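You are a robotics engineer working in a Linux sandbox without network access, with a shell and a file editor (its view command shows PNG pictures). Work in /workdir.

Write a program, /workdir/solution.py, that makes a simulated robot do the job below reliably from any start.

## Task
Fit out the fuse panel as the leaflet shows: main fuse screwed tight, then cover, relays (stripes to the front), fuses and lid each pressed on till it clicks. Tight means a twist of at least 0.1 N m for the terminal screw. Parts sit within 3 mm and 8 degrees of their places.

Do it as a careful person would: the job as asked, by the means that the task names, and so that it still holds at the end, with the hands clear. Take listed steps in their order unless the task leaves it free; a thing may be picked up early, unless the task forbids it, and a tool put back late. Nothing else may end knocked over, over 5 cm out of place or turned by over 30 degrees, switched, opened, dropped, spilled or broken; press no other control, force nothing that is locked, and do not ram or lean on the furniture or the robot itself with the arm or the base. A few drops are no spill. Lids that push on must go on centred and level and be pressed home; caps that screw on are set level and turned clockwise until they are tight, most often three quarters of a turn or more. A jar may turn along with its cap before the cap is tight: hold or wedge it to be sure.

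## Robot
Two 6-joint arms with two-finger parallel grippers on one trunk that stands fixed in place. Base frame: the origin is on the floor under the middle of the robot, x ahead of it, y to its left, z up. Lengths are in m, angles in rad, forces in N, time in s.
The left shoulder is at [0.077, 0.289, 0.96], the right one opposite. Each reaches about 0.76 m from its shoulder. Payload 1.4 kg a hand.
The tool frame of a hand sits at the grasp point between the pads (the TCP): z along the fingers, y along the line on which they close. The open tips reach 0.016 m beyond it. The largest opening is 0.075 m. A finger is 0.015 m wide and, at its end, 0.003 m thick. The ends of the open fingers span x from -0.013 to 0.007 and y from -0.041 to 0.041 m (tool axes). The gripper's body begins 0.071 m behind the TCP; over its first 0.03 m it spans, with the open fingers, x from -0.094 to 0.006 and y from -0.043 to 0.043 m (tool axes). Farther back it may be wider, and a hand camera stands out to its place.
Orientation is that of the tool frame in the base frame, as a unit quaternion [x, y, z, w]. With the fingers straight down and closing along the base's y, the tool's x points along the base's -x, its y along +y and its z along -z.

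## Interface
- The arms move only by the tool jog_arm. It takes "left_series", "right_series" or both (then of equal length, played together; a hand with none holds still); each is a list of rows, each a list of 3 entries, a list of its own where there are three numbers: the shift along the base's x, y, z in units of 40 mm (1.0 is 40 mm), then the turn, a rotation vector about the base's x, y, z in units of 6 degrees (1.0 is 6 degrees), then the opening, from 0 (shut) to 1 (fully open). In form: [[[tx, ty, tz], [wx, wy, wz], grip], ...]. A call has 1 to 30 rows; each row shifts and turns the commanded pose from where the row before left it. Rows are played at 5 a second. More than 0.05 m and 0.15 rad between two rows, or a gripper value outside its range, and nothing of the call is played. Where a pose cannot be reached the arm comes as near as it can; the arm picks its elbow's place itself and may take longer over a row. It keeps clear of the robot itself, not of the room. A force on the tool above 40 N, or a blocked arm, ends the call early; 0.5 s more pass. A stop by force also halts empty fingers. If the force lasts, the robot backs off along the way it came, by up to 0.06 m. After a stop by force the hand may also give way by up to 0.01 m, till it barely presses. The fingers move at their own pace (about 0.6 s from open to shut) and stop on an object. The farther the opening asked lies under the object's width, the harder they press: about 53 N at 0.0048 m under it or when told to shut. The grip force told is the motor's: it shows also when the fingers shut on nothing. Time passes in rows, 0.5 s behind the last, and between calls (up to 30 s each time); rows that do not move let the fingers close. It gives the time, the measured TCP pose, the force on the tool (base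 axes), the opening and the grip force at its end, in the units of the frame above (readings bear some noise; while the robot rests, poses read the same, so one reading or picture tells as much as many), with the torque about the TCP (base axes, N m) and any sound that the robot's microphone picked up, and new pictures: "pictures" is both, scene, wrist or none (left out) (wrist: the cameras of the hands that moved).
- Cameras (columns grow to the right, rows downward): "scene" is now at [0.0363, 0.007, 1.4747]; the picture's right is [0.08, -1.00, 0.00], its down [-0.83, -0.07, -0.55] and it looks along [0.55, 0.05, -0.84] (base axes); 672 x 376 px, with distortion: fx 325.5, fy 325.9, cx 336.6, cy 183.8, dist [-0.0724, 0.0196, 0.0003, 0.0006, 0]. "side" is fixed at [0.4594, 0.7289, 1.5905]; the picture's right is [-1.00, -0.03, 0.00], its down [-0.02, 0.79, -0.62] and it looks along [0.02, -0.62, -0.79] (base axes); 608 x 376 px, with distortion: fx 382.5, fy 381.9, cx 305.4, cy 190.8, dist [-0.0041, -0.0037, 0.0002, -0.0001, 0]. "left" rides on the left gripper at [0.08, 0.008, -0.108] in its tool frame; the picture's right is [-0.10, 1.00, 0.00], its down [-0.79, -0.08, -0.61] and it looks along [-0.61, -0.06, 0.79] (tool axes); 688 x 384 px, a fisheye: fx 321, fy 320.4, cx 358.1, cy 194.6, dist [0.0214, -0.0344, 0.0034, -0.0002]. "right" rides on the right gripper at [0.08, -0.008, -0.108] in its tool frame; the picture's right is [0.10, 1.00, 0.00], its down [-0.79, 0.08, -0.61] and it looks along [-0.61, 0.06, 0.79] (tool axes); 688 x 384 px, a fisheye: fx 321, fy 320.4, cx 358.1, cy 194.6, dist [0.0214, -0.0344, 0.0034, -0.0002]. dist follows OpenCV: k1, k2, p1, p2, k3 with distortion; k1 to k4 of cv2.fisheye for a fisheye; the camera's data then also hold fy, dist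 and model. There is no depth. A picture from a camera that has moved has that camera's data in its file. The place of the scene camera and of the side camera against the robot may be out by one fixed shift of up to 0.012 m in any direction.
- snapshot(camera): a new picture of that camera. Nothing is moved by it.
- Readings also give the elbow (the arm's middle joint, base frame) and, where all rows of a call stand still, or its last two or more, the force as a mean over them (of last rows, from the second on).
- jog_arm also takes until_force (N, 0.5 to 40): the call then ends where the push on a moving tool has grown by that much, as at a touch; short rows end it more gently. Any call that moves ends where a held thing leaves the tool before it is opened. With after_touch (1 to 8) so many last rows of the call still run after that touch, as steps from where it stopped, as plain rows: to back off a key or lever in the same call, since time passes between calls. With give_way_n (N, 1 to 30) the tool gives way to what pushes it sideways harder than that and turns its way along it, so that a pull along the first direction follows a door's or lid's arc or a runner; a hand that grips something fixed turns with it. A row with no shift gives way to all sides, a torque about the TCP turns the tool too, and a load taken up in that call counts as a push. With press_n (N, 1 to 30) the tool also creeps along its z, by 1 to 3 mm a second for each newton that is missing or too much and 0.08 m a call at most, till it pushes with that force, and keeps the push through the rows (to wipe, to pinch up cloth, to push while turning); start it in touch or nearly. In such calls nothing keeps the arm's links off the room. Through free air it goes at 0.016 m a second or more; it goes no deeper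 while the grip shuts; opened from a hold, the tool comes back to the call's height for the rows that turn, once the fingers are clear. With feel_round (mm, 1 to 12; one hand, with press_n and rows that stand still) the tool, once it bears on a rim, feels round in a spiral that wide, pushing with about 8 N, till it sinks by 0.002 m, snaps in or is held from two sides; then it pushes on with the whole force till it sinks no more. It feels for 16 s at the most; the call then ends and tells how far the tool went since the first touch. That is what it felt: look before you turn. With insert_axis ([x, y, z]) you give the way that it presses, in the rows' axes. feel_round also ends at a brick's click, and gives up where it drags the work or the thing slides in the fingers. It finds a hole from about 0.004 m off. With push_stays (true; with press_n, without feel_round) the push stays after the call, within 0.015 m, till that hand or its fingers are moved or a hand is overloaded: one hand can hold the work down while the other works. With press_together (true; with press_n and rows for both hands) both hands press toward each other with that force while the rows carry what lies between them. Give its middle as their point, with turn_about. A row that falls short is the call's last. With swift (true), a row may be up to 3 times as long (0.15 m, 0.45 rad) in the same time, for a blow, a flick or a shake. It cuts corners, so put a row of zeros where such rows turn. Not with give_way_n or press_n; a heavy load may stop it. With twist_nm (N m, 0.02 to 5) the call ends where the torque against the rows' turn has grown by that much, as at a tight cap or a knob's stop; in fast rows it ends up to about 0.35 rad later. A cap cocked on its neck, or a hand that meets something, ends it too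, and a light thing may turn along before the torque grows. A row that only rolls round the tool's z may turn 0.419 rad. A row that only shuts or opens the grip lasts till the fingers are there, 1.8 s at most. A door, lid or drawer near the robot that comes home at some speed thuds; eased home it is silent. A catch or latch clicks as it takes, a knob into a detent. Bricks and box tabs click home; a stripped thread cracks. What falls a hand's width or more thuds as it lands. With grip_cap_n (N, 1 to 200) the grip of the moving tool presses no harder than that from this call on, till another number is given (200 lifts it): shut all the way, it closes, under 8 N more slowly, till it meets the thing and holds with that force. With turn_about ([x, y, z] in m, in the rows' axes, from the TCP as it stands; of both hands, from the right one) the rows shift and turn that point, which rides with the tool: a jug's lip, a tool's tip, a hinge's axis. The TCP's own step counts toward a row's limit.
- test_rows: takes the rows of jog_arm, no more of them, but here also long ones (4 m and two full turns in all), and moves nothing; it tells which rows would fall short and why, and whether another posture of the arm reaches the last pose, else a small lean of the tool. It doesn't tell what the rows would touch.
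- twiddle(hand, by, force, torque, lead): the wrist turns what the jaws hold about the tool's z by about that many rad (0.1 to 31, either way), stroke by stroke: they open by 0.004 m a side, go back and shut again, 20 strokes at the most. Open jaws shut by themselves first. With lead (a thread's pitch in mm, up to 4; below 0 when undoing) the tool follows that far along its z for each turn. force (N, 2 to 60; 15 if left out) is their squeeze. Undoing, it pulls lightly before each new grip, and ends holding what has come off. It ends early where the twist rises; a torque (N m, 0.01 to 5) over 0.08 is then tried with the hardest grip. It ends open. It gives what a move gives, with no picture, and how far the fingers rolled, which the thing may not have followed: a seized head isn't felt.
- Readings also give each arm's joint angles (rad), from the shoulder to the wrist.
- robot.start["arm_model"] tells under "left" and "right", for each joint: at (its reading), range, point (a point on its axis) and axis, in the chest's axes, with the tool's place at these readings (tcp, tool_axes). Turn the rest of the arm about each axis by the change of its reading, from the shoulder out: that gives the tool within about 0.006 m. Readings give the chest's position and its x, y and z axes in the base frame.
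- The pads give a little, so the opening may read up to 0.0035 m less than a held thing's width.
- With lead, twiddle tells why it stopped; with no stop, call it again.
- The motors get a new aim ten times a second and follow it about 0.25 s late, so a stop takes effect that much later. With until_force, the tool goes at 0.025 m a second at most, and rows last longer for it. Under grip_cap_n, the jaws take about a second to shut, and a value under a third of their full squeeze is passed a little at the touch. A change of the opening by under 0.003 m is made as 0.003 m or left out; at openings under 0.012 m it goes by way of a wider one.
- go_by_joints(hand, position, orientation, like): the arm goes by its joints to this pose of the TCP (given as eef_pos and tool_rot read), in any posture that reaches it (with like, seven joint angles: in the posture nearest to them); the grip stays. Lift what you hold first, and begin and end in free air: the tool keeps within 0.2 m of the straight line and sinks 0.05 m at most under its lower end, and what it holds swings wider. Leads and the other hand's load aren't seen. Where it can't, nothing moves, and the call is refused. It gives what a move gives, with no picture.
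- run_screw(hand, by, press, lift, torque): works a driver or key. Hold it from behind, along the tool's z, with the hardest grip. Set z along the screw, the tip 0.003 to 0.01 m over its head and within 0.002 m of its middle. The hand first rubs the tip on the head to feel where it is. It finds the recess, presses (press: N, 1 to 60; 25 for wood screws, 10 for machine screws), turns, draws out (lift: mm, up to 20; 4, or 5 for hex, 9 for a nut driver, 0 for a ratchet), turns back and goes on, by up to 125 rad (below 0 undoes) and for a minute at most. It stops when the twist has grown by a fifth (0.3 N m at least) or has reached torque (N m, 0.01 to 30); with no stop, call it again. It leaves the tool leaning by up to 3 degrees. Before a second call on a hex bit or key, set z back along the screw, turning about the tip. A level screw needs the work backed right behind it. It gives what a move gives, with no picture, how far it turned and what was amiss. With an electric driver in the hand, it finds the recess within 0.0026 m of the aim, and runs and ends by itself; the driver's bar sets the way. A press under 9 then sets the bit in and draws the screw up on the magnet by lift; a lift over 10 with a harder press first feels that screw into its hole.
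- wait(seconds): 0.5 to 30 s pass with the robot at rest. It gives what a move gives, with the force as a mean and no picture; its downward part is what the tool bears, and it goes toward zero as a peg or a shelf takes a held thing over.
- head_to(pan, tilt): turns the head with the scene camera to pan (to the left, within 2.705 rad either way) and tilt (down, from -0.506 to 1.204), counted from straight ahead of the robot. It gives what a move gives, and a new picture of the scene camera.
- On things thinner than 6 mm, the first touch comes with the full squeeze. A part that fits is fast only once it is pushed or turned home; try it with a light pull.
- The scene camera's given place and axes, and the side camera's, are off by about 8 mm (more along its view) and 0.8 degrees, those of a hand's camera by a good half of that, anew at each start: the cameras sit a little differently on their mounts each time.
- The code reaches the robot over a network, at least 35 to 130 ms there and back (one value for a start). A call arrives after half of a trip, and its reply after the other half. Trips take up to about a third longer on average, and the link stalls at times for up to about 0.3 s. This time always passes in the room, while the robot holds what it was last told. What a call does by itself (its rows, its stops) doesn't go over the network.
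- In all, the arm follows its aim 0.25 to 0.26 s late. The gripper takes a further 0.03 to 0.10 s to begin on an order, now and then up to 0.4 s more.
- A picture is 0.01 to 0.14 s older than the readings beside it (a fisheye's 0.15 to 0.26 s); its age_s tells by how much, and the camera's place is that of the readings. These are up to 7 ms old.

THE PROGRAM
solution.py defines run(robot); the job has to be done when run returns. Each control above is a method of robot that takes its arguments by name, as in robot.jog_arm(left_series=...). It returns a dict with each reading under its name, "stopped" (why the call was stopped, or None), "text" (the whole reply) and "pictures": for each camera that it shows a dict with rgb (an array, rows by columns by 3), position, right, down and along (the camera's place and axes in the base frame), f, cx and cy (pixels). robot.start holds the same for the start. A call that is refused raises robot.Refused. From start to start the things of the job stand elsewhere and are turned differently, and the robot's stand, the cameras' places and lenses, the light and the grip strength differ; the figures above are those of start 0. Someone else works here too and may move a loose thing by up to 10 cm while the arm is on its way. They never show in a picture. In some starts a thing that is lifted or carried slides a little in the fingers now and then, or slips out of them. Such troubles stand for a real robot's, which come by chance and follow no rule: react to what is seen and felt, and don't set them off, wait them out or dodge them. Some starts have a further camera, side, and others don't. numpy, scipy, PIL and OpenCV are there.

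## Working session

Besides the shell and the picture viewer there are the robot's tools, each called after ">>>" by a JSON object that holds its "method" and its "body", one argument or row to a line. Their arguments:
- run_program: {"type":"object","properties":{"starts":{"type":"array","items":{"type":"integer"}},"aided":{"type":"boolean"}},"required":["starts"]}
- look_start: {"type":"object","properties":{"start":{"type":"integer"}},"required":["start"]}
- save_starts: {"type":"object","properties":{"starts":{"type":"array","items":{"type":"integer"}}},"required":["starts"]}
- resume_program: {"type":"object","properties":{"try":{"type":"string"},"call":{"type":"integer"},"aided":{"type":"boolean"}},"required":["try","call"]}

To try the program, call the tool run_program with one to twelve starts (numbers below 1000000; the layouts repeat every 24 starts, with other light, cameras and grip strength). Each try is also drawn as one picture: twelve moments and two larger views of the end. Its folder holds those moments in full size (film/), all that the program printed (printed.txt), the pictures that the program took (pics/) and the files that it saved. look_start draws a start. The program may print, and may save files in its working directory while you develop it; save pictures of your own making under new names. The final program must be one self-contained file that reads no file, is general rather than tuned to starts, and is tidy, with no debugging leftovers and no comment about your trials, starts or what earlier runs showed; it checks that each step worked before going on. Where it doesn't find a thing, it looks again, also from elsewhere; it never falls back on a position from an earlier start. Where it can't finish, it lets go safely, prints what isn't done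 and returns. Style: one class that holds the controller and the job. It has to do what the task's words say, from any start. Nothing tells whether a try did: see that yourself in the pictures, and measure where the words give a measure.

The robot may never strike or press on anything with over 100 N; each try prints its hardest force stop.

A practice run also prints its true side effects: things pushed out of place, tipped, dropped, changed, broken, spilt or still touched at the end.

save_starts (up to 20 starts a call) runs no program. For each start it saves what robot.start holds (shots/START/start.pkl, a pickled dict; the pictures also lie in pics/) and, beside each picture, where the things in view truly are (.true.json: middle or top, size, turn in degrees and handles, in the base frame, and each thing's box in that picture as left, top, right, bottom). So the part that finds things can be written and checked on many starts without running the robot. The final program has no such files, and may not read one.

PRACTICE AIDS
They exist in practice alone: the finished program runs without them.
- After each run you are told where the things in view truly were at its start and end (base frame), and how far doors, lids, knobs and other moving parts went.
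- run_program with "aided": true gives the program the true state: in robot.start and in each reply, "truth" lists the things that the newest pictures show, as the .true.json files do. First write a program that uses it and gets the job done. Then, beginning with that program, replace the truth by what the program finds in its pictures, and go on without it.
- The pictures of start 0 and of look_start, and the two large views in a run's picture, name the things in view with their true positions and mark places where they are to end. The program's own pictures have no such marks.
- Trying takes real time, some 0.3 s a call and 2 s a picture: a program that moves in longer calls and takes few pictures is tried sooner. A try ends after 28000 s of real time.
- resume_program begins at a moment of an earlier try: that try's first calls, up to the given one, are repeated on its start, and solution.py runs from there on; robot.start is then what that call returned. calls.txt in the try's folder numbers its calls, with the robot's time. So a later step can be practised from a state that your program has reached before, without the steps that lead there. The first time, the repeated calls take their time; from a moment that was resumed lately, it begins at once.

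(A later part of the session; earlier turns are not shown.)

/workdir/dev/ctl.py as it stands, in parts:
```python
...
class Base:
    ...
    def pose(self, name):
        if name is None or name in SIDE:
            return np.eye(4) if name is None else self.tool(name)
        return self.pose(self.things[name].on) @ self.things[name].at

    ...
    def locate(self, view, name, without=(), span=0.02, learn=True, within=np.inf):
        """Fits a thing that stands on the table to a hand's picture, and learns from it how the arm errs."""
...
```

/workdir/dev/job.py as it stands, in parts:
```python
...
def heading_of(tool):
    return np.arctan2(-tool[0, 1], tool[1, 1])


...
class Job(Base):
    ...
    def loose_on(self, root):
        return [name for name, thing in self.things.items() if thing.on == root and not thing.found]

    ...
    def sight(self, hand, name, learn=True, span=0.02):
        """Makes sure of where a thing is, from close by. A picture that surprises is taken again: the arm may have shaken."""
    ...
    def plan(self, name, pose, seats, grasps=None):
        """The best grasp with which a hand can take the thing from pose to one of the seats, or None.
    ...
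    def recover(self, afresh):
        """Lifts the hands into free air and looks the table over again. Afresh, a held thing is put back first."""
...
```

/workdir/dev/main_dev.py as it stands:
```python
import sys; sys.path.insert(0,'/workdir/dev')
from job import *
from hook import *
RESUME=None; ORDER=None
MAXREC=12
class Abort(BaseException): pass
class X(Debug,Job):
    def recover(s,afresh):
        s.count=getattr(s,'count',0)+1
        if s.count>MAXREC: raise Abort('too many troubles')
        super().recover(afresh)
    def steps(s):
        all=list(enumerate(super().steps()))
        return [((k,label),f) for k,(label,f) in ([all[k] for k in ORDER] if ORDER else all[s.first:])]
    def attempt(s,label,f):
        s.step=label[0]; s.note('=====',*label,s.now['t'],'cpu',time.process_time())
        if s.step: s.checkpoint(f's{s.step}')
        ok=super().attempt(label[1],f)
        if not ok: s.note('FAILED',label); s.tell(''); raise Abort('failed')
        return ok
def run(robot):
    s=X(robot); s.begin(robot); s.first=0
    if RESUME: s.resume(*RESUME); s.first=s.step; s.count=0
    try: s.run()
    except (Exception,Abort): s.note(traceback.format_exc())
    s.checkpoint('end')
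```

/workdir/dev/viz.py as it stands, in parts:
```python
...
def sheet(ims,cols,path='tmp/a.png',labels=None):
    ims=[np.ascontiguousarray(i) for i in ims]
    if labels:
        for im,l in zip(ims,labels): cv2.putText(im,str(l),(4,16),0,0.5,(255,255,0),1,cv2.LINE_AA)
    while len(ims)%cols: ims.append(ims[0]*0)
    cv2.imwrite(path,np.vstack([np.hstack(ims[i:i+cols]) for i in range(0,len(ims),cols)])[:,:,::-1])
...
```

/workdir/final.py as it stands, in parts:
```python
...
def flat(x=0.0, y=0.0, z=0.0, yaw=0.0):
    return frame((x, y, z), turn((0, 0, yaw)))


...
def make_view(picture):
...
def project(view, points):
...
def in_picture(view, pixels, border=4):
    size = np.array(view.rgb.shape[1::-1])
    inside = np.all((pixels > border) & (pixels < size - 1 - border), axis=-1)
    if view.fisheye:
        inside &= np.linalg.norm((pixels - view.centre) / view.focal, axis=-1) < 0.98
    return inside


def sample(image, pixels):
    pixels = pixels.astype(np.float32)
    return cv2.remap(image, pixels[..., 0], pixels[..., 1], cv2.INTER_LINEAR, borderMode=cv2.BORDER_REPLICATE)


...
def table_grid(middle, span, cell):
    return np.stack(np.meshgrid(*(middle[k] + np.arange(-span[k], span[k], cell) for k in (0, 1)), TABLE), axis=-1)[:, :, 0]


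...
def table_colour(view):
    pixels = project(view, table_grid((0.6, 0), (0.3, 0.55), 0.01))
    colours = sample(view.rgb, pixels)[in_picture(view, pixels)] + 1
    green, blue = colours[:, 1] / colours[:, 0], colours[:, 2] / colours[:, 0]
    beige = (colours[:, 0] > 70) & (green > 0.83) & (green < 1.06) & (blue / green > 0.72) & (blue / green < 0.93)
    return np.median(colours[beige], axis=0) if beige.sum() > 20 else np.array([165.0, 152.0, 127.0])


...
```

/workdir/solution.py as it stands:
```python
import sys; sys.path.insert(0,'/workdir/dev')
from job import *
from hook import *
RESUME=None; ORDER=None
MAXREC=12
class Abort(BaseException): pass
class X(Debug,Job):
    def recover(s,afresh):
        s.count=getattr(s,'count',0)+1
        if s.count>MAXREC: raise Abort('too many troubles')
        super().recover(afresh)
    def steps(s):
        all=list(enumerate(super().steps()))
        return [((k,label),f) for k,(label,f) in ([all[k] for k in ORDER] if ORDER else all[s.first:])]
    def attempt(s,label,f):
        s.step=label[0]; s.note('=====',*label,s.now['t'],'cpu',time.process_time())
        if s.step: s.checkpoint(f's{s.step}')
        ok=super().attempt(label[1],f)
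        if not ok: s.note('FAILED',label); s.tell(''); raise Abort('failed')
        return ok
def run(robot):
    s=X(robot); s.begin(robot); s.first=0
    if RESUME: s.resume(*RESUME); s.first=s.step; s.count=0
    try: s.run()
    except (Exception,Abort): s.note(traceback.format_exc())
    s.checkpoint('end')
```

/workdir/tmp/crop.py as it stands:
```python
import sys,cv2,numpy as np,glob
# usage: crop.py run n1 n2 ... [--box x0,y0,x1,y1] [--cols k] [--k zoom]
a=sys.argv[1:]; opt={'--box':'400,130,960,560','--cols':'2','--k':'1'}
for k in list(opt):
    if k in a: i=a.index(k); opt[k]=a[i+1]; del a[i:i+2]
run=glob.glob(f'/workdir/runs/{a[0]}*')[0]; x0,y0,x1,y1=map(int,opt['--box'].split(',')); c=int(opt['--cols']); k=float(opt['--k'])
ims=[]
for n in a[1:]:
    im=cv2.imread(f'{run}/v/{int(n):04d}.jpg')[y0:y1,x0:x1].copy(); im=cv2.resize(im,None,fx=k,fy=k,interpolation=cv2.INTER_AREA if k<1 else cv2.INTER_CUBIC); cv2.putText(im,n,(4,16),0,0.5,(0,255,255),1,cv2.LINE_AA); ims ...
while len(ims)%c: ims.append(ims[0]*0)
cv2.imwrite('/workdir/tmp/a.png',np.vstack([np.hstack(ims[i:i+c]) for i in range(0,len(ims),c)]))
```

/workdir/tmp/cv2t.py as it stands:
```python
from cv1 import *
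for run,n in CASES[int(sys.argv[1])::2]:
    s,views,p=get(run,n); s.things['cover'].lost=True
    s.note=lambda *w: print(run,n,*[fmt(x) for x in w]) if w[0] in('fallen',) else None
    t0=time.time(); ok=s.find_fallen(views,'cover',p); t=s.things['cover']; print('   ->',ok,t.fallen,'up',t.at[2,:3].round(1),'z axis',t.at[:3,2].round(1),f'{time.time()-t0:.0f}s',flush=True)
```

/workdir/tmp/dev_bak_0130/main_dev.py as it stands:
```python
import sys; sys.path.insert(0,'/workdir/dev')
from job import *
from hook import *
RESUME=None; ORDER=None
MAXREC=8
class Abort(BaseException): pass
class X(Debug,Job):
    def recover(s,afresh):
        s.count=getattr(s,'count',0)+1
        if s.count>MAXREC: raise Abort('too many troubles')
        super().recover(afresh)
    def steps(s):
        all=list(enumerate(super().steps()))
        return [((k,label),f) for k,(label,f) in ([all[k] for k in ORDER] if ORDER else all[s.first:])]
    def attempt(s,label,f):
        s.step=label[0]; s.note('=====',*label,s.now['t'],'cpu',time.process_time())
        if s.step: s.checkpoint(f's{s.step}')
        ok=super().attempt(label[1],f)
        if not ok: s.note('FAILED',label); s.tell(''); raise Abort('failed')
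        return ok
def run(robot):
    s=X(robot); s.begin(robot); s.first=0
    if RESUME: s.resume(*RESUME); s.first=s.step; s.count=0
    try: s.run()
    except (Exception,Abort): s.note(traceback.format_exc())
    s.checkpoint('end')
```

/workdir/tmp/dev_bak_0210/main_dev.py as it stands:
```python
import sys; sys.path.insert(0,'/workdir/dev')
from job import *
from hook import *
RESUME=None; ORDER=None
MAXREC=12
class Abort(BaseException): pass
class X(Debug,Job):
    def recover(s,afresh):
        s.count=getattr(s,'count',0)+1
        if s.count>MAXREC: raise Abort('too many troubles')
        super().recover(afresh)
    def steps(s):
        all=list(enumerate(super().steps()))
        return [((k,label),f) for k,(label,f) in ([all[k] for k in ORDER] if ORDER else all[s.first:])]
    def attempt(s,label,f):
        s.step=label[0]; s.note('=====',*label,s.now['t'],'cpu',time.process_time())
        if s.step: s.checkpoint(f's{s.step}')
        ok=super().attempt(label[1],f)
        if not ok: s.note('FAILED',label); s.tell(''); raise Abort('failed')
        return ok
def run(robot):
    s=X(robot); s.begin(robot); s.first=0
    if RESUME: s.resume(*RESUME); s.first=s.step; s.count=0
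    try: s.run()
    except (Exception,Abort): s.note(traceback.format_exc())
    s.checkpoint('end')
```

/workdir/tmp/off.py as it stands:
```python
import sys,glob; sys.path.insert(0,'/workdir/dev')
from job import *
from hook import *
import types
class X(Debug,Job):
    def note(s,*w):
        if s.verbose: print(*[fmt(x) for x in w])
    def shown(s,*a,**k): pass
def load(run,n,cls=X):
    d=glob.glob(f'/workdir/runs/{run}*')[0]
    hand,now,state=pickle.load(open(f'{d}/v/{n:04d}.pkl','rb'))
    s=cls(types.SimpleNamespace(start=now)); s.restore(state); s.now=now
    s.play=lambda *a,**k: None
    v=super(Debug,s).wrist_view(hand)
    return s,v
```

View /workdir/tmp/a.png

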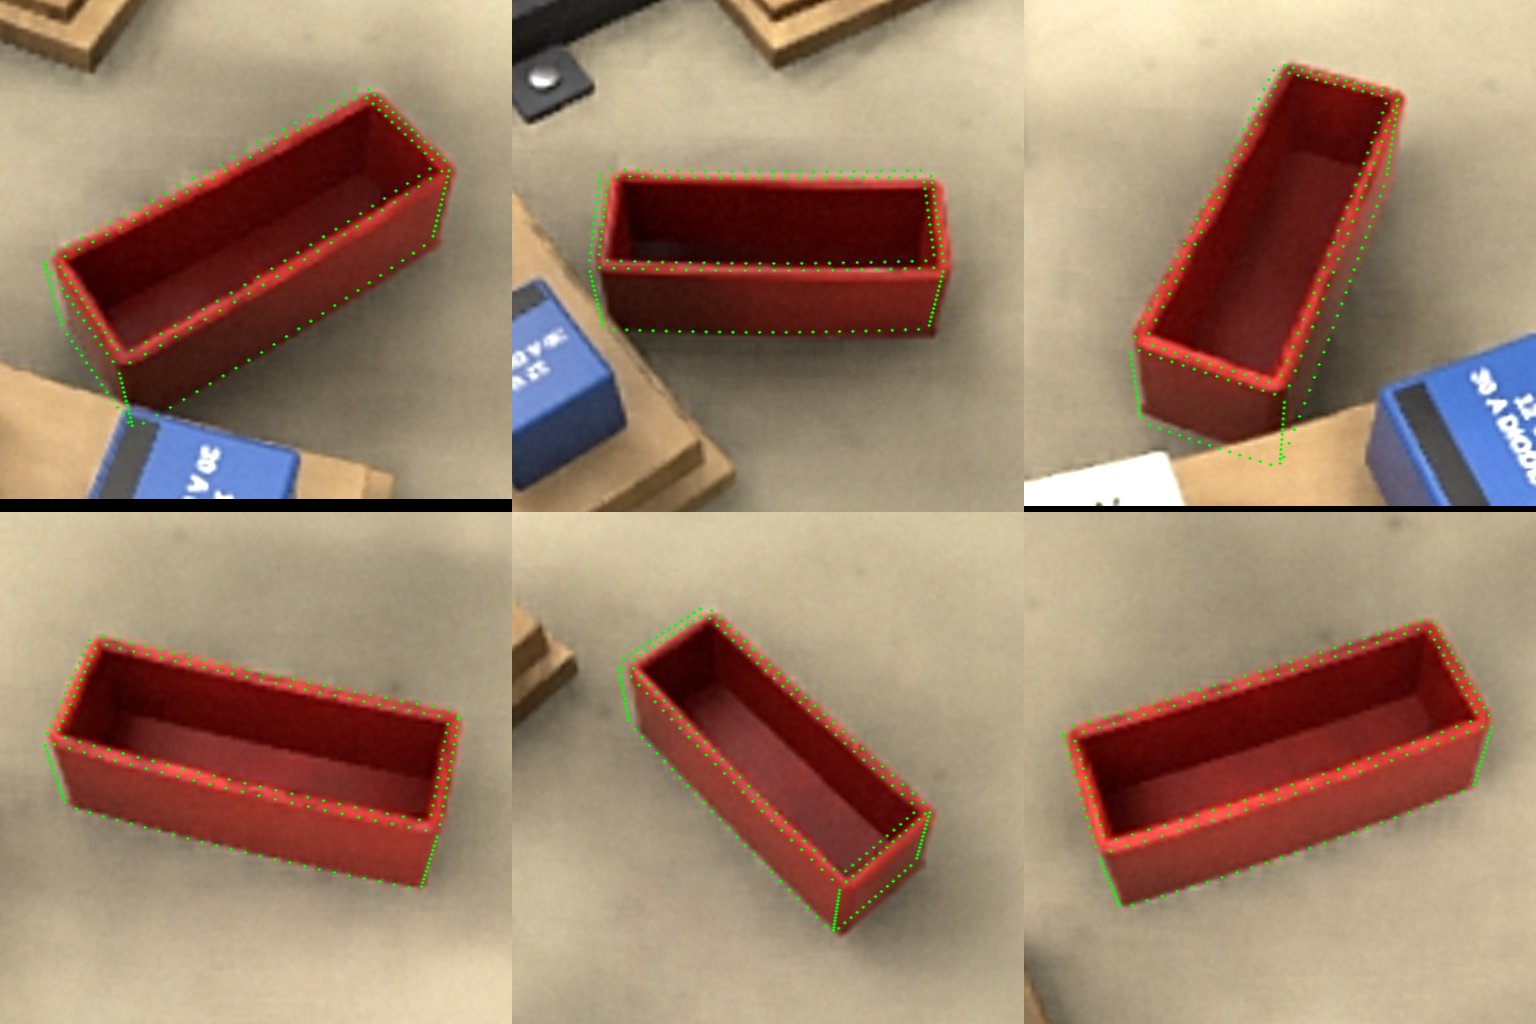

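```bash
cd /workdir/tmp; (OMP_NUM_THREADS=1 python cv2t.py 0 > o0.txt & OMP_NUM_THREADS=1 python cv2t.py 1 > o1.txt; wait); cat o0.txt o1.txt | cut -c1-270
```

```text
070_start76 206 fallen cover [(0.57, 555, True, [0.01, 0.0, -1.0]), (0.57, 553, True, [-0.01, -0.0, -1.0]), (0.56, 551, True, [0.01, 0.0, -1.0]), (0.56, 550, True, [-0.01, -0.0, -1.0]), (0.0, 200, False, [0.04, 1.0, 0.0]), (0.0, 362, False, [0.05, -1.0, -0.04])]
   -> True True up [ 0.00  0.00 -1.00] z axis [ 0.00  0.00 -1.00] 27s
070_start76 231 fallen cover [(0.84, 537, True, [-1.0, 0.01, 0.01]), (0.84, 534, True, [1.0, -0.01, 0.01]), (0.84, 534, True, [-1.0, 0.01, 0.01]), (0.84, 534, True, [1.0, -0.01, 0.01]), (0.84, 464, False, [-1.0, 0.01, 0.01]), (0.83, 463, False, [-1.0, 0.01, 0.01])]
   -> True True up [-1.00  0.00  0.00] z axis [-0.10 -1.00  0.00] 26s
070_start76 255 fallen cover [(0.89, 502, True, [1.0, -0.01, 0.0]), (0.89, 501, True, [1.0, -0.01, 0.0]), (0.89, 501, True, [-1.0, 0.01, 0.0]), (0.89, 500, True, [-1.0, 0.01, 0.0]), (0.91, 442, False, [1.0, -0.03, 0.0]), (0.91, 441, False, [-1.0, 0.03, 0.0])]
   -> True True up [1.00 0.00 0.00] z axis [-0.60 -0.80  0.00] 25s
070_start76 289 fallen cover [(0.86, 569, True, [0.01, 0.01, 1.0]), (0.86, 569, True, [-0.01, -0.01, 1.0]), (0.86, 569, True, [-0.01, -0.01, 1.0]), (0.86, 569, True, [0.01, 0.01, 1.0]), (0.86, 496, False, [-0.02, -0.01, 1.0]), (0.86, 496, False, [-0.02, -0.01, 1.0])]
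   -> True False up [0.00 0.00 1.00] z axis [0.00 0.00 1.00] 26s
070_start76 315 fallen cover [(0.84, 559, True, [0.02, 0.01, 1.0]), (0.84, 558, True, [-0.02, -0.01, 1.0]), (0.84, 558, True, [-0.02, -0.01, 1.0]), (0.84, 556, True, [0.02, 0.01, 1.0]), (0.86, 493, False, [0.03, 0.01, 1.0]), (0.85, 492, False, [-0.03, -0.01, 1.0])]
   -> True False up [0.00 0.00 1.00] z axis [0.00 0.00 1.00] 31s
070_start76 363 fallen cover [(0.8, 533, True, [0.01, 0.01, 1.0]), (0.8, 533, True, [-0.01, -0.01, 1.0]), (0.8, 533, True, [0.01, 0.01, 1.0]), (0.8, 533, True, [-0.01, -0.01, 1.0]), (0.84, 488, False, [-0.03, -0.01, 1.0]), (0.84, 488, False, [0.03, 0.01, 1.0])]
   -> True False up [0.00 0.00 1.00] z axis [0.00 0.00 1.00] 34s
069_start73 84 fallen cover [(0.78, 552, True, [-0.0, -0.01, 1.0]), (0.78, 550, True, [-0.0, -0.01, 1.0]), (0.78, 550, True, [0.0, 0.01, 1.0]), (0.78, 547, True, [0.0, 0.01, 1.0]), (0.82, 495, False, [0.02, 0.01, 1.0]), (0.82, 495, False, [0.02, 0.01, 1.0])]
   -> True False up [0.00 0.00 1.00] z axis [0.00 0.00 1.00] 32s
070_start76 219 fallen cover [(0.7, 600, True, [-0.0, -0.0, -1.0]), (0.7, 597, True, [0.0, 0.0, -1.0]), (0.7, 597, True, [-0.0, -0.0, -1.0]), (0.7, 596, True, [0.0, 0.0, -1.0]), (0.72, 539, False, [-0.01, 0.01, -1.0]), (0.72, 538, False, [0.01, -0.01, -1.0])]
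   -> True True up [ 0.00  0.00 -1.00] z axis [ 0.00  0.00 -1.00] 29s
070_start76 243 fallen cover [(0.81, 534, True, [-0.0, -0.01, 1.0]), (0.81, 534, True, [0.0, 0.01, 1.0]), (0.8, 531, True, [-0.0, -0.01, 1.0]), (0.8, 531, True, [0.0, 0.01, 1.0]), (0.81, 467, False, [-0.01, -0.01, 1.0]), (0.81, 467, False, [0.01, 0.01, 1.0])]
   -> True False up [0.00 0.00 1.00] z axis [0.00 0.00 1.00] 26s
070_start76 266 fallen cover [(0.89, 556, True, [-1.0, 0.01, 0.01]), (0.89, 556, True, [-1.0, 0.01, 0.01]), (0.89, 554, True, [1.0, -0.01, 0.01]), (0.89, 554, True, [1.0, -0.01, 0.01]), (0.9, 491, False, [1.0, -0.01, 0.01]), (0.9, 489, False, [-1.0, 0.01, 0.01])]
   -> True True up [-1.00  0.00  0.00] z axis [-0.60 -0.80  0.00] 25s
070_start76 302 fallen cover [(0.92, 596, True, [1.0, -0.0, 0.0]), (0.92, 594, True, [-1.0, 0.0, 0.0]), (0.92, 594, True, [1.0, -0.0, 0.0]), (0.92, 594, True, [-1.0, 0.0, 0.0]), (0.92, 517, False, [-1.0, 0.0, 0.0]), (0.92, 517, False, [-1.0, 0.0, 0.0])]
   -> True True up [1.00 0.00 0.00] z axis [-1.00 -0.30  0.00] 27s
070_start76 327 fallen cover [(0.92, 606, True, [-1.0, 0.01, -0.0]), (0.92, 604, True, [-1.0, 0.01, -0.0]), (0.92, 603, True, [1.0, -0.01, -0.0]), (0.92, 601, True, [1.0, -0.01, -0.0]), (0.93, 532, False, [-1.0, 0.0, -0.0]), (0.93, 530, False, [1.0, -0.0, -0.0])]
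   -> True True up [-1.00  0.00  0.00] z axis [-1.00 -0.20  0.00] 29s
070_start76 376 fallen cover [(0.93, 617, True, [-1.0, 0.01, -0.0]), (0.93, 615, True, [1.0, -0.01, -0.0]), (0.93, 614, True, [-1.0, 0.01, -0.0]), (0.92, 612, True, [1.0, -0.01, -0.0]), (0.94, 542, False, [-1.0, 0.0, -0.0]), (0.94, 542, False, [-1.0, 0.0, -0.0])]
   -> True True up [-1.00  0.00  0.00] z axis [-1.00 -0.20  0.00] 41s
069_start73 87 fallen cover [(0.88, 620, True, [0.02, 0.0, 1.0]), (0.88, 618, True, [0.02, 0.0, 1.0]), (0.88, 618, True, [-0.02, -0.0, 1.0]), (0.88, 618, True, [-0.02, -0.0, 1.0]), (0.91, 554, False, [0.03, 0.0, 1.0]), (0.91, 554, False, [-0.03, -0.0, 1.0])]
   -> True False up [0.00 0.00 1.00] z axis [0.00 0.00 1.00] 39s
```

```bash
cd /workdir/tmp; cat > pl77b.py <<'E'
from off import *
s,v=load('070_start77',204)
name='relay 01'; seat=s.pose('panel')@flat(0.024,-0.024)
for k in range(3):
    p=s.plan(name,s.pose(name),[seat]); print(p.hand,p.tilt/DEG,heading_of(seat@p.grasp)/DEG,p.margin,p.cost); s.things[name].amiss.append(p)
s,v=load('070_start77',209); s.sight('right','panel')
E
(python pl77b.py; OMP_NUM_THREADS=1 timeout 50 python dry.py 8 9 10 11) > o0.txt 2>&1 & (OMP_NUM_THREADS=1 timeout 55 python dry.py 12 13 14 15 ) > o1.txt 2>&1; wait; cat o0.txt o1.txt
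cd /workdir; cat > build_debug.py <<'E'
import re
def body(n): return '\n'.join(l for l in open(f'dev/{n}.py').read().split('\n') if not re.match(r'(from (core|models|ctl|job|viz|hook) import|import sys; sys.path)',l))
open('solution.py','w').write('\n'.join(body(n) for n in ('core','models','ctl','job','viz','hook','main_dev')))
E
sed -i "s/if s.count>MAXREC: raise/if s.count>MAXREC or s.now['t']>1400: raise/" dev/main_dev.py; python build_debug.py; python -c "
import ast,collections
t=ast.parse(open('solution.py').read()); c=collections.Counter(n.name for n in t.body if isinstance(n,(ast.FunctionDef,ast.ClassDef))); print([k for k,v in c.items() if v>1])"; cd /tmp && python -c "
import importlib.util as u; s=u.spec_from_file_location('s','/workdir/solution.py'); m=u.module_from_spec(s); s.loader.exec_module(m); print('ok',m.run)"; grep -n "workdir" /workdir/solution.py
```

```text
right 29.999999999999996 -0.0 0.09908890587306884 2.0307723538727913
right 59.99999999999999 90.0 0.49846583404967015 2.1721835394319005
right 29.999999999999996 -0.0 0.09908890587306884 2.4307723538727912
Traceback (most recent call last):
  File "/workdir/tmp/pl77b.py", line 6, in <module>
    s,v=load('070_start77',209); s.sight('right','panel')
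                                 ~~~~~~~^^^^^^^^^^^^^^^^^
  File "/workdir/dev/job.py", line 389, in sight
    view = self.wrist_view(hand)
  File "/workdir/dev/hook.py", line 30, in wrist_view
    v=super().wrist_view(hand); v.n=s.robot.n
                                    ^^^^^^^^^
AttributeError: 'types.SimpleNamespace' object has no attribute 'n'
8 mR15 sR15 sR15 DR30:128/128 cR15 rR20 rR15 rR15 rR10 fL15 fL15 fL15 fL15 fL15 fL15 fL15 fL15 lL20 [] 22s
9 mR35 sR40 sR35 DR50:104/128 cR50 rL55 rL45 rL35 rR40 fL20 fL20 fL25 fL25 fL15 fL15 fL15 fL15 lL30 [] 12s
10 mR25 sR25 sR25 DR30:120/128 cR35 rR50 rR30 rR25 rR20 fL15 fL15 fL20 fL20 fL15 fL15 fL15 fL15 lL20 [] 12s
12 mR40 sR40 sR50 DR45:112/128 cR35 rR63 rR40 rR35 rR30 fL25 fL25 fL25 fL30 fL15 fL15 fL15 fL20 lL30 [] 15s
13 mR40 sR40 sR50 DR35:120/128 cR35 rL63 rR30 rR25 rR20 fL35 fL35 fL40 fL45 fL20 fL25 fL30 fL35 lL45 [] 18s
14 mR30 sR35 sR30 DR45:112/128 c*[58,-50,m0.08,0.54,-0.42]R30 rL53 rR40 rL30 rR30 fL25 fL25 fL30 fL30 fL15 fL15 fL20 fL20 lL30 [] 15s
[]
ok <function run at 0x7f464c7605e0>
2242:        n,d=pickle.load(open(f'/workdir/runs/{run}/ck_{name}.pkl','rb')); d.pop('truth',None); s.restore(d); s.robot.n=n
```

```bash
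cd /workdir/tmp; python -c "
from off import *
s,v=load('070_start77',209); print(s.locate(v,'panel',s.loose_on('panel')))
s.move=lambda *a,**k:None; s.survey=lambda:None; s.things['relay 01'].plan=SimpleNamespace(hand='right',grasp=np.eye(4)); Job.recover(s,False); print(len(s.things['relay 01'].amiss),s.things['relay 01'].plan,s.things['lid'].amiss)"; cp -r ../dev dev_bak_0410
```

```text
locate panel 0.33 53 [ 0.10 -0.09 -0.01] [ 0.10 -0.08  0.09]
   shift 0.18
True
1 None []
```

>>> {"method": "run_program", "body": {
  "starts": [80,81,82,83]
}}

```text
start 80: the program ran to its end; ended at 870 s after 393 calls; force stops 1, the hardest at 49 N; side effects: none; picture: runs/071_start80/film.png
truly, at the start (base frame, m): main fuse middle [0.532, -0.176, 0.763], turned -105.0 degrees; green fuse middle [0.378, 0.296, 0.771], turned -87.0 degrees; yellow fuse middle [0.328, 0.329, 0.771], turned -87.0 degrees; red fuse middle [0.334, 0.221, 0.771], turned -87.0 degrees; orange fuse middle [0.38, 0.26, 0.771], turned -87.0 degrees; blue fuse middle [0.33, 0.293, 0.771], turned -87.0 degrees; orange fuse middle [0.376, 0.332, 0.771], turned -87.0 degrees; yellow fuse middle [0.382, 0.224, 0.771], turned -87.0 degrees; green fuse middle [0.332, 0.257, 0.771], turned -87.0 degrees; blue relay middle [0.385, -0.249, 0.773], turned -168.0 degrees; white relay middle [0.321, -0.201, 0.773], turned -78.0 degrees; white relay middle [0.372, -0.19, 0.773], turned -78.0 degrees; brown relay middle [0.334, -0.26, 0.773], turned 12.0 degrees; terminal screw middle [0.495, -0.226, 0.76], turned -105.0 degrees; terminal screw middle [0.538, -0.238, 0.76], turned -105.0 degrees; terminal cover middle [0.431, -0.353, 0.755], turned -115.0 degrees
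truly, at the end (base frame, m): main fuse middle [0.465, -0.103, 0.787], turned -90.0 degrees; green fuse middle [0.489, 0.122, 0.775], turned -90.0 degrees; yellow fuse middle [0.441, 0.06, 0.775], turned -90.0 degrees; red fuse middle [0.489, 0.06, 0.775], turned -90.0 degrees; orange fuse middle [0.441, 0.091, 0.775], turned -90.0 degrees; blue fuse middle [0.441, 0.122, 0.775], turned -90.0 degrees; orange fuse middle [0.489, 0.029, 0.775], turned -90.0 degrees; yellow fuse middle [0.489, 0.091, 0.775], turned -90.0 degrees; green fuse middle [0.441, 0.029, 0.775], turned -90.0 degrees; blue relay middle [0.489, -0.014, 0.778], turned -90.0 degrees; white relay middle [0.441, -0.014, 0.778], turned -90.0 degrees; white relay middle [0.489, -0.06, 0.778], turned -90.0 degrees; brown relay middle [0.441, -0.06, 0.778], turned -90.0 degrees; terminal screw middle [0.49, -0.103, 0.782], turned -112.0 degrees; terminal screw middle [0.439, -0.103, 0.782], turned -114.0 degrees; terminal cover middle [0.465, -0.103, 0.785], turned -90.0 degrees
The fuse panel is fitted out.

start 81: the program ran to its end; ended at 1019 s after 390 calls; force stops 0; side effects: none; picture: runs/071_start81/film.png
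truly, at the start (base frame, m): main fuse middle [0.627, -0.115, 0.763], turned -93.0 degrees; green fuse middle [0.478, 0.337, 0.771], turned -97.0 degrees; yellow fuse middle [0.435, 0.379, 0.771], turned -97.0 degrees; red fuse middle [0.421, 0.272, 0.771], turned -97.0 degrees; orange fuse middle [0.473, 0.302, 0.771], turned -97.0 degrees; blue fuse middle [0.43, 0.343, 0.771], turned -97.0 degrees; orange fuse middle [0.482, 0.373, 0.771], turned -97.0 degrees; yellow fuse middle [0.469, 0.266, 0.771], turned -97.0 degrees; green fuse middle [0.426, 0.308, 0.771], turned -97.0 degrees; blue relay middle [0.47, -0.197, 0.773], turned 178.0 degrees; white relay middle [0.419, -0.135, 0.773], turned -92.0 degrees; white relay middle [0.471, -0.137, 0.773], turned -92.0 degrees; brown relay middle [0.418, -0.195, 0.773], turned -2.0 degrees; terminal cover middle [0.718, -0.249, 0.755], turned -101.0 degrees; fuse panel lid middle [0.626, 0.414, 0.772], turned -89.0 degrees; fuse holder middle [0.452, 0.322, 0.753], turned -97.0 degrees
truly, at the end (base frame, m): main fuse middle [0.565, -0.003, 0.787], turned -90.0 degrees; green fuse middle [0.589, 0.222, 0.775], turned -90.0 degrees; yellow fuse middle [0.541, 0.16, 0.775], turned -90.0 degrees; red fuse middle [0.589, 0.16, 0.775], turned -90.0 degrees; orange fuse middle [0.541, 0.191, 0.775], turned -90.0 degrees; blue fuse middle [0.541, 0.222, 0.775], turned -90.0 degrees; orange fuse middle [0.589, 0.129, 0.775], turned -90.0 degrees; yellow fuse middle [0.589, 0.191, 0.775], turned -90.0 degrees; green fuse middle [0.541, 0.129, 0.775], turned -90.0 degrees; blue relay middle [0.589, 0.086, 0.778], turned -90.0 degrees; white relay middle [0.541, 0.086, 0.779], turned -90.0 degrees; white relay middle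 [0.589, 0.04, 0.778], turned -90.0 degrees; brown relay middle [0.541, 0.04, 0.778], turned -90.0 degrees; terminal cover middle [0.565, -0.003, 0.785], turned -90.0 degrees; fuse panel lid middle [0.565, 0.11, 0.794], turned -90.0 degrees; fuse holder middle [0.452, 0.322, 0.753], turned -97.0 degrees
a blue relay: the relay rack does not show where it should
The fuse panel is fitted out.

start 82: the program ran to its end; ended at 196 s after 67 calls; force stops 0; side effects: none; picture: runs/071_start82/film.png
truly, at the start (base frame, m): main fuse middle [0.595, -0.134, 0.763], turned -98.0 degrees; green fuse middle [0.427, 0.388, 0.771], turned -79.0 degrees; yellow fuse middle [0.373, 0.414, 0.771], turned -79.0 degrees; red fuse middle [0.394, 0.308, 0.771], turned -79.0 degrees; orange fuse middle [0.434, 0.353, 0.771], turned -79.0 degrees; blue fuse middle [0.38, 0.379, 0.771], turned -79.0 degrees; orange fuse middle [0.42, 0.424, 0.771], turned -79.0 degrees; yellow fuse middle [0.441, 0.318, 0.771], turned -79.0 degrees; green fuse middle [0.387, 0.344, 0.771], turned -79.0 degrees; blue relay middle [0.45, -0.227, 0.773], turned 171.0 degrees; white relay middle [0.408, -0.159, 0.773], turned -99.0 degrees; white relay middle [0.46, -0.168, 0.773], turned -99.0 degrees; brown relay middle [0.399, -0.219, 0.773], turned -9.0 degrees; terminal cover middle [0.614, -0.292, 0.755], turned 32.0 degrees; fuse panel lid middle [0.565, 0.381, 0.772], turned -96.0 degrees; stubby screwdriver middle [0.505, -0.317, 0.794], turned -116.0 degrees
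truly, at the end (base frame, m): main fuse middle [0.595, -0.134, 0.763], turned -98.0 degrees; green fuse middle [0.427, 0.388, 0.771], turned -79.0 degrees; yellow fuse middle [0.373, 0.414, 0.771], turned -79.0 degrees; red fuse middle [0.394, 0.308, 0.771], turned -79.0 degrees; orange fuse middle [0.434, 0.353, 0.771], turned -79.0 degrees; blue fuse middle [0.38, 0.379, 0.771], turned -79.0 degrees; orange fuse middle [0.42, 0.424, 0.771], turned -79.0 degrees; yellow fuse middle [0.441, 0.318, 0.771], turned -79.0 degrees; green fuse middle [0.387, 0.344, 0.771], turned -79.0 degrees; blue relay middle [0.45, -0.227, 0.773], turned 171.0 degrees; white relay middle [0.408, -0.159, 0.773], turned -99.0 degrees; white relay middle [0.46, -0.168, 0.773], turned -99.0 degrees; brown relay middle [0.399, -0.219, 0.773], turned -9.0 degrees; terminal cover middle [0.614, -0.292, 0.755], turned 32.0 degrees; fuse panel lid middle [0.565, 0.381, 0.772], turned -96.0 degrees; fuse holder middle [0.407, 0.366, 0.753], turned -79.0 degrees
laying the main fuse: the right camera does not find the panel
laying the main fuse: the right camera does not find the panel
laying the main fuse: the right camera does not find the panel
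laying the main fuse: the right camera does not find the panel
laying the main fuse: the right camera does not find the panel
laying the main fuse: the right camera does not find the panel
laying the main fuse: the right camera does not find the panel

start 83: the program ran to its end; ended at 1010 s after 389 calls; force stops 0; side effects: none; picture: runs/071_start83/film.png
truly, at the start (base frame, m): main fuse middle [0.601, -0.205, 0.763], turned -84.0 degrees; green fuse middle [0.437, 0.346, 0.771], turned -71.0 degrees; yellow fuse middle [0.38, 0.364, 0.771], turned -71.0 degrees; red fuse middle [0.414, 0.262, 0.771], turned -71.0 degrees; orange fuse middle [0.448, 0.312, 0.771], turned -71.0 degrees; blue fuse middle [0.391, 0.33, 0.771], turned -71.0 degrees; orange fuse middle [0.425, 0.38, 0.771], turned -71.0 degrees; yellow fuse middle [0.46, 0.277, 0.771], turned -71.0 degrees; green fuse middle [0.403, 0.296, 0.771], turned -71.0 degrees; blue relay middle [0.431, -0.234, 0.773], turned 164.0 degrees; white relay middle [0.397, -0.162, 0.773], turned -106.0 degrees; white relay middle [0.447, -0.176, 0.773], turned -106.0 degrees; brown relay middle [0.381, -0.219, 0.773], turned -16.0 degrees; terminal screw middle [0.585, -0.265, 0.76], turned -84.0 degrees; terminal screw middle [0.629, -0.26, 0.76], turned -84.0 degrees; terminal cover middle [0.655, -0.328, 0.755], turned -82.0 degrees
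truly, at the end (base frame, m): main fuse middle [0.515, -0.103, 0.787], turned -90.0 degrees; green fuse middle [0.539, 0.122, 0.775], turned -90.0 degrees; yellow fuse middle [0.491, 0.06, 0.775], turned -90.0 degrees; red fuse middle [0.539, 0.06, 0.775], turned -90.0 degrees; orange fuse middle [0.491, 0.091, 0.775], turned -90.0 degrees; blue fuse middle [0.491, 0.122, 0.775], turned -90.0 degrees; orange fuse middle [0.539, 0.029, 0.775], turned -90.0 degrees; yellow fuse middle [0.539, 0.091, 0.775], turned -90.0 degrees; green fuse middle [0.422, 0.111, 0.754], turned -64.0 degrees; blue relay middle [0.539, -0.014, 0.778], turned -90.0 degrees; white relay middle [0.491, -0.014, 0.778], turned -90.0 degrees; white relay middle [0.539, -0.06, 0.778], turned -90.0 degrees; brown relay middle [0.491, -0.06, 0.778], turned -90.0 degrees; terminal screw middle [0.541, -0.103, 0.782], turned -111.0 degrees; terminal screw middle [0.49, -0.103, 0.782], turned -110.0 degrees; terminal cover middle [0.515, -0.103, 0.785], turned -90.0 degrees
a green fuse: the fuse 12 has left the fingers
a green fuse: no grasp stands the fuse 12 up
a green fuse: no grasp stands the fuse 12 up
a green fuse: no grasp stands the fuse 12 up
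a green fuse: no grasp stands the fuse 12 up
a green fuse: no grasp stands the fuse 12 up
a green fuse: no grasp stands the fuse 12 up
```

```bash
cd /workdir; head -60 runs/071_start82/dbg.txt | cut -c1-200; python tmp/crop.py 071_start82 7 8 9 10 --box 0,0,1376,768 --k 0.6
```

```text
[0] ===== 0 finding the parts 0.00 cpu 0.78
[0] travel room 71.70 lift 0
[2] survey panel [ 0.26 -0.55] 30.00 0.36
[2] survey leaflet [ 0.49 -0.05] -4.00 0.29
[2] survey stand [ 0.50 -0.33] -6.00 0.96
[2] survey fuse rack [0.40 0.37] 12.00 0.66
[2] survey relay rack [ 0.42 -0.21] -12.00 0.50
[2] survey tray [ 0.55 -0.37] 42.00 0.57
[2] survey cover [ 0.61 -0.32] -36.00 0.38
[2] survey lid [ 0.55 -0.00] -6.00 0.35
[3] mount right 0.90 [ 2.65 -3.24 -1.87 -3.74 -6.07  6.58]
[4] mount right 0.95 [ 2.65 -3.27 -1.96 -3.72 -7.29  5.93]
[5] mount left 0.95 [ 5.11  0.28  5.64 -3.20  2.29  1.60]
[6] mount left 0.97 [ 5.14  0.25  5.61 -4.24  3.14  0.38]
[6] ===== 1 laying the main fuse 11.30 cpu 2.97
[6] CHECKPOINT s1 call 6 t 11.30 real 35.51
[6] travel room 121.58 lift 0
[7] locate panel 0.0239 14 [ 1.34  0.99 -2.86] [ 0.64  1.12 -1.11]
[7]    shift 4.53
[7] travel room 69.56 lift 0
[8] locate panel 0.11 31 [-42.19 -19.23  -7.75] [ 0.39  1.16 -5.01]
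[8]    shift 49.21
[8] travel room 43.75 lift 0
[9] locate panel 0.0352 12 [-1.41 -4.09  5.59] [ 0.77  0.51 -1.59]
[9]    shift 7.66
[9] travel room 38.20 lift 0
[10] locate panel 0.0422 19 [ 0.12 -1.16 -2.14] [ 0.46 -0.38 -0.23]
[10]    shift 2.82
[10] travel room 64.05 lift 0
[11] locate panel 0.0460 23 [-39.77  53.92 -11.90] [3.27 3.51 3.01]
[11]    shift 51.35
[11] travel room 74.75 lift 0
[12] locate panel 0.0362 22 [ 0.80 -0.88  2.78] [ 1.01  0.37 -0.87]
[12]    shift 3.10
[12] travel room 77.93 lift 0
[13] locate panel 0.0239 8 [-25.29 -35.08 -13.01] [-2.54  1.34 -1.33]
[13]    shift 40.04
[13] TROUBLE laying the main fuse the right camera does not find the panel 
[13] travel room 101.31 lift 0
[15] survey stand [ 0.50 -0.33] -6.00 0.96
[15] survey fuse rack [0.40 0.37] 12.00 0.66
[15] survey relay rack [ 0.42 -0.21] -12.00 0.50
[15] survey tray [ 0.56 -0.37] 36.00 0.58
[15] survey cover [ 0.62 -0.32] -36.00 0.38
[15] survey lid [0.55 0.01] 0.00 0.35
[15] travel room 121.58 lift 0
[16] locate panel 0.0421 16 [-54.00 -53.34   5.35] [-3.05  2.95 -1.18]
[16]    shift 66.10
[16] travel room 69.56 lift 0
[17] locate panel 0.11 30 [-41.40 -22.90  -1.73] [ 1.15  1.36 -5.52]
[17]    shift 50.38
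[17] travel room 43.75 lift 0
[18] locate panel 0.0322 11 [ 0.71 -5.23  1.66] [-0.02 -0.03 -1.00]
[18]    shift 5.84
[18] travel room 38.36 lift 0
[19] locate panel 0.0639 15 [-47.96 -25.73  10.69] [-1.03  2.35 -1.59]
[19]    shift 53.35
[19] travel room 64.09 lift 0
[20] locate panel 0.0650 33 [-33.01  48.23 -33.32] [5.47 4.27 0.61]
[20]    shift 50.43
```

View /workdir/tmp/a.png

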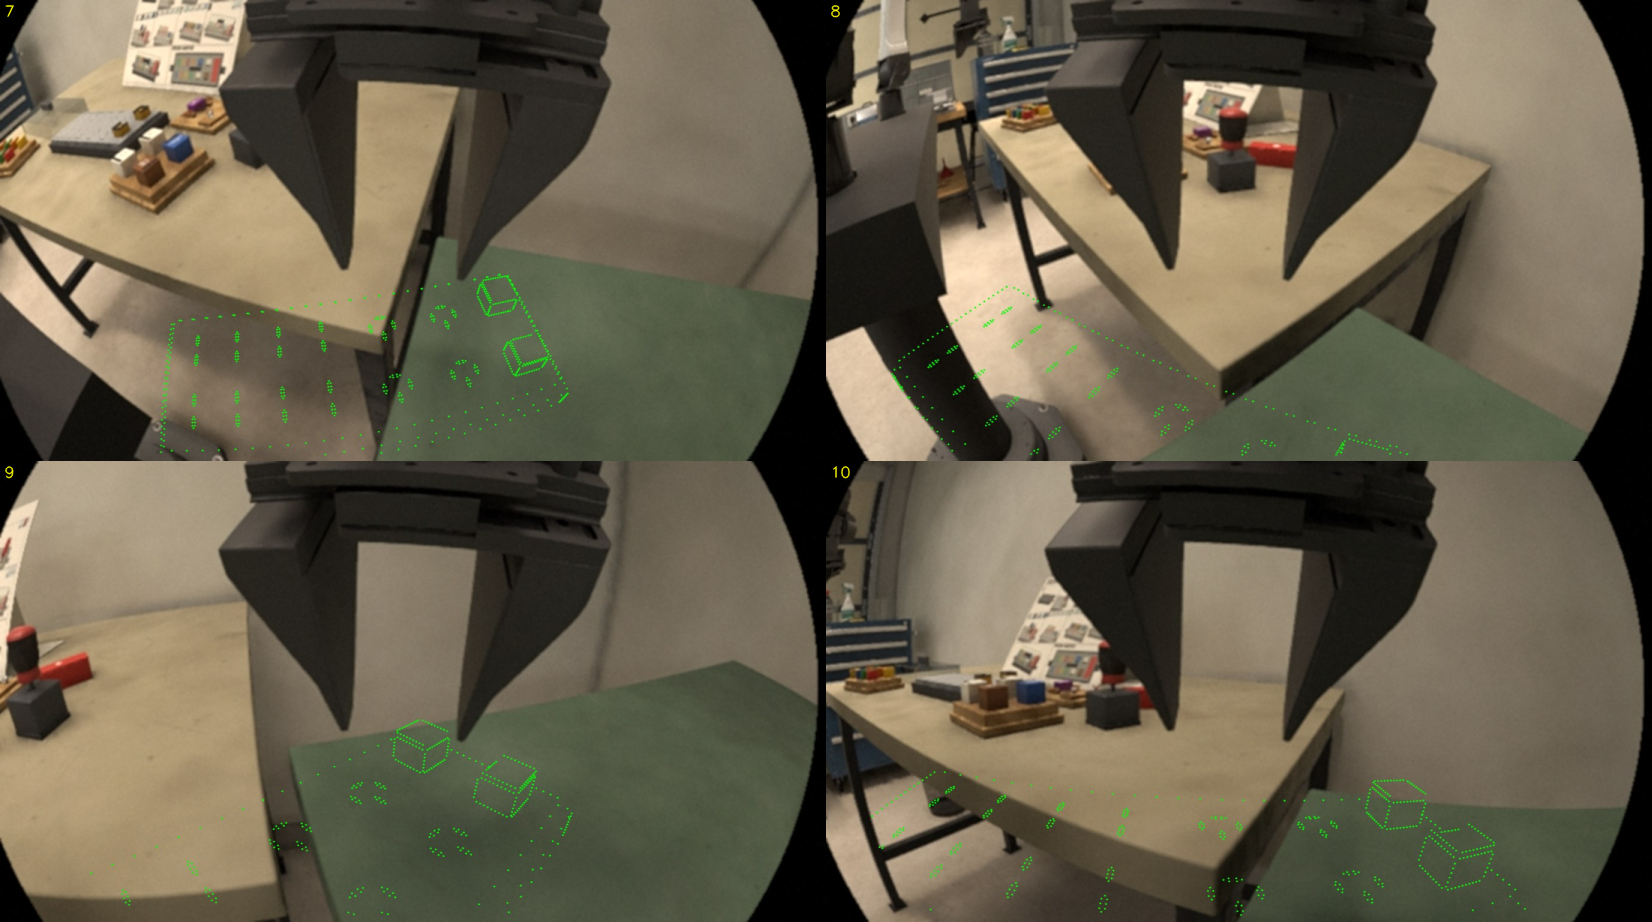

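```bash
cd /workdir/tmp; cat > sc.py <<'E'
from off import *
import json
from PIL import Image
def scene(d,n='002'):
    p=f'{d}/pics/{n}_scene.png'
    return make_view(dict(json.load(open(p[:-3]+'json')),rgb=np.array(Image.open(p).convert('RGB'))))
if __name__=='__main__':
    ims=[]
    for d in sorted(glob.glob('../runs/06[67]_*')+glob.glob('../runs/07[01]_*')):
        if not os.path.exists(d+'/pics/002_scene.png'): continue
        v=scene(d); px=project(v,table_grid((0.5,0),(0.15,0.4),0.01)); c=sample(v.rgb,px)[in_picture(v,px)]+1
        tc=table_colour(v); m=np.median(c,0); print(d,tc,'g/r %.2f b/g %.2f'%(tc[1]/tc[0],tc[2]/tc[1]),'| median',m,'g/r %.2f b/g %.2f'%(m[1]/m[0],m[2]/m[1]))
    sheet([scene('../runs/071_start82').rgb.astype(np.uint8),scene('../runs/071_start83').rgb.astype(np.uint8)],2,'a.png')
E
python sc.py
```

```text
../runs/066_start28 [153.38 139.58 114.33] g/r 0.91 b/g 0.82 | median [154.85 140.13 114.75] g/r 0.90 b/g 0.82
../runs/067_start72 [176.00 157.33 128.96] g/r 0.89 b/g 0.82 | median [179.27 159.90 132.43] g/r 0.89 b/g 0.83
../runs/070_start76 [137.43 126.82 104.62] g/r 0.92 b/g 0.82 | median [141.12 129.89 107.69] g/r 0.92 b/g 0.83
../runs/070_start78 [176.25 171.63 151.00] g/r 0.97 b/g 0.88 | median [178.69 173.88 154.13] g/r 0.97 b/g 0.89
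../runs/071_start81 [154.75 149.00 131.62] g/r 0.96 b/g 0.88 | median [159.48 153.10 136.78] g/r 0.96 b/g 0.89
../runs/071_start82 [164.98 142.35 127.02] g/r 0.86 b/g 0.89 | median [152.48 119.79  89.98] g/r 0.79 b/g 0.75Traceback (most recent call last):
  File "/workdir/tmp/sc.py", line 13, in <module>
    sheet([scene('../runs/071_start82').rgb.astype(np.uint8),scene('../runs/071_start83').rgb.astype(np.uint8)],2,'a.png')
                                                             ~~~~~^^^^^^^^^^^^^^^^^^^^^^^
  File "/workdir/tmp/sc.py", line 6, in scene
    return make_view(dict(json.load(open(p[:-3]+'json')),rgb=np.array(Image.open(p).convert('RGB'))))
                                    ~~~~^^^^^^^^^^^^^^^
FileNotFoundError: [Errno 2] No such file or directory: '../runs/071_start83/pics/002_scene.json'
```

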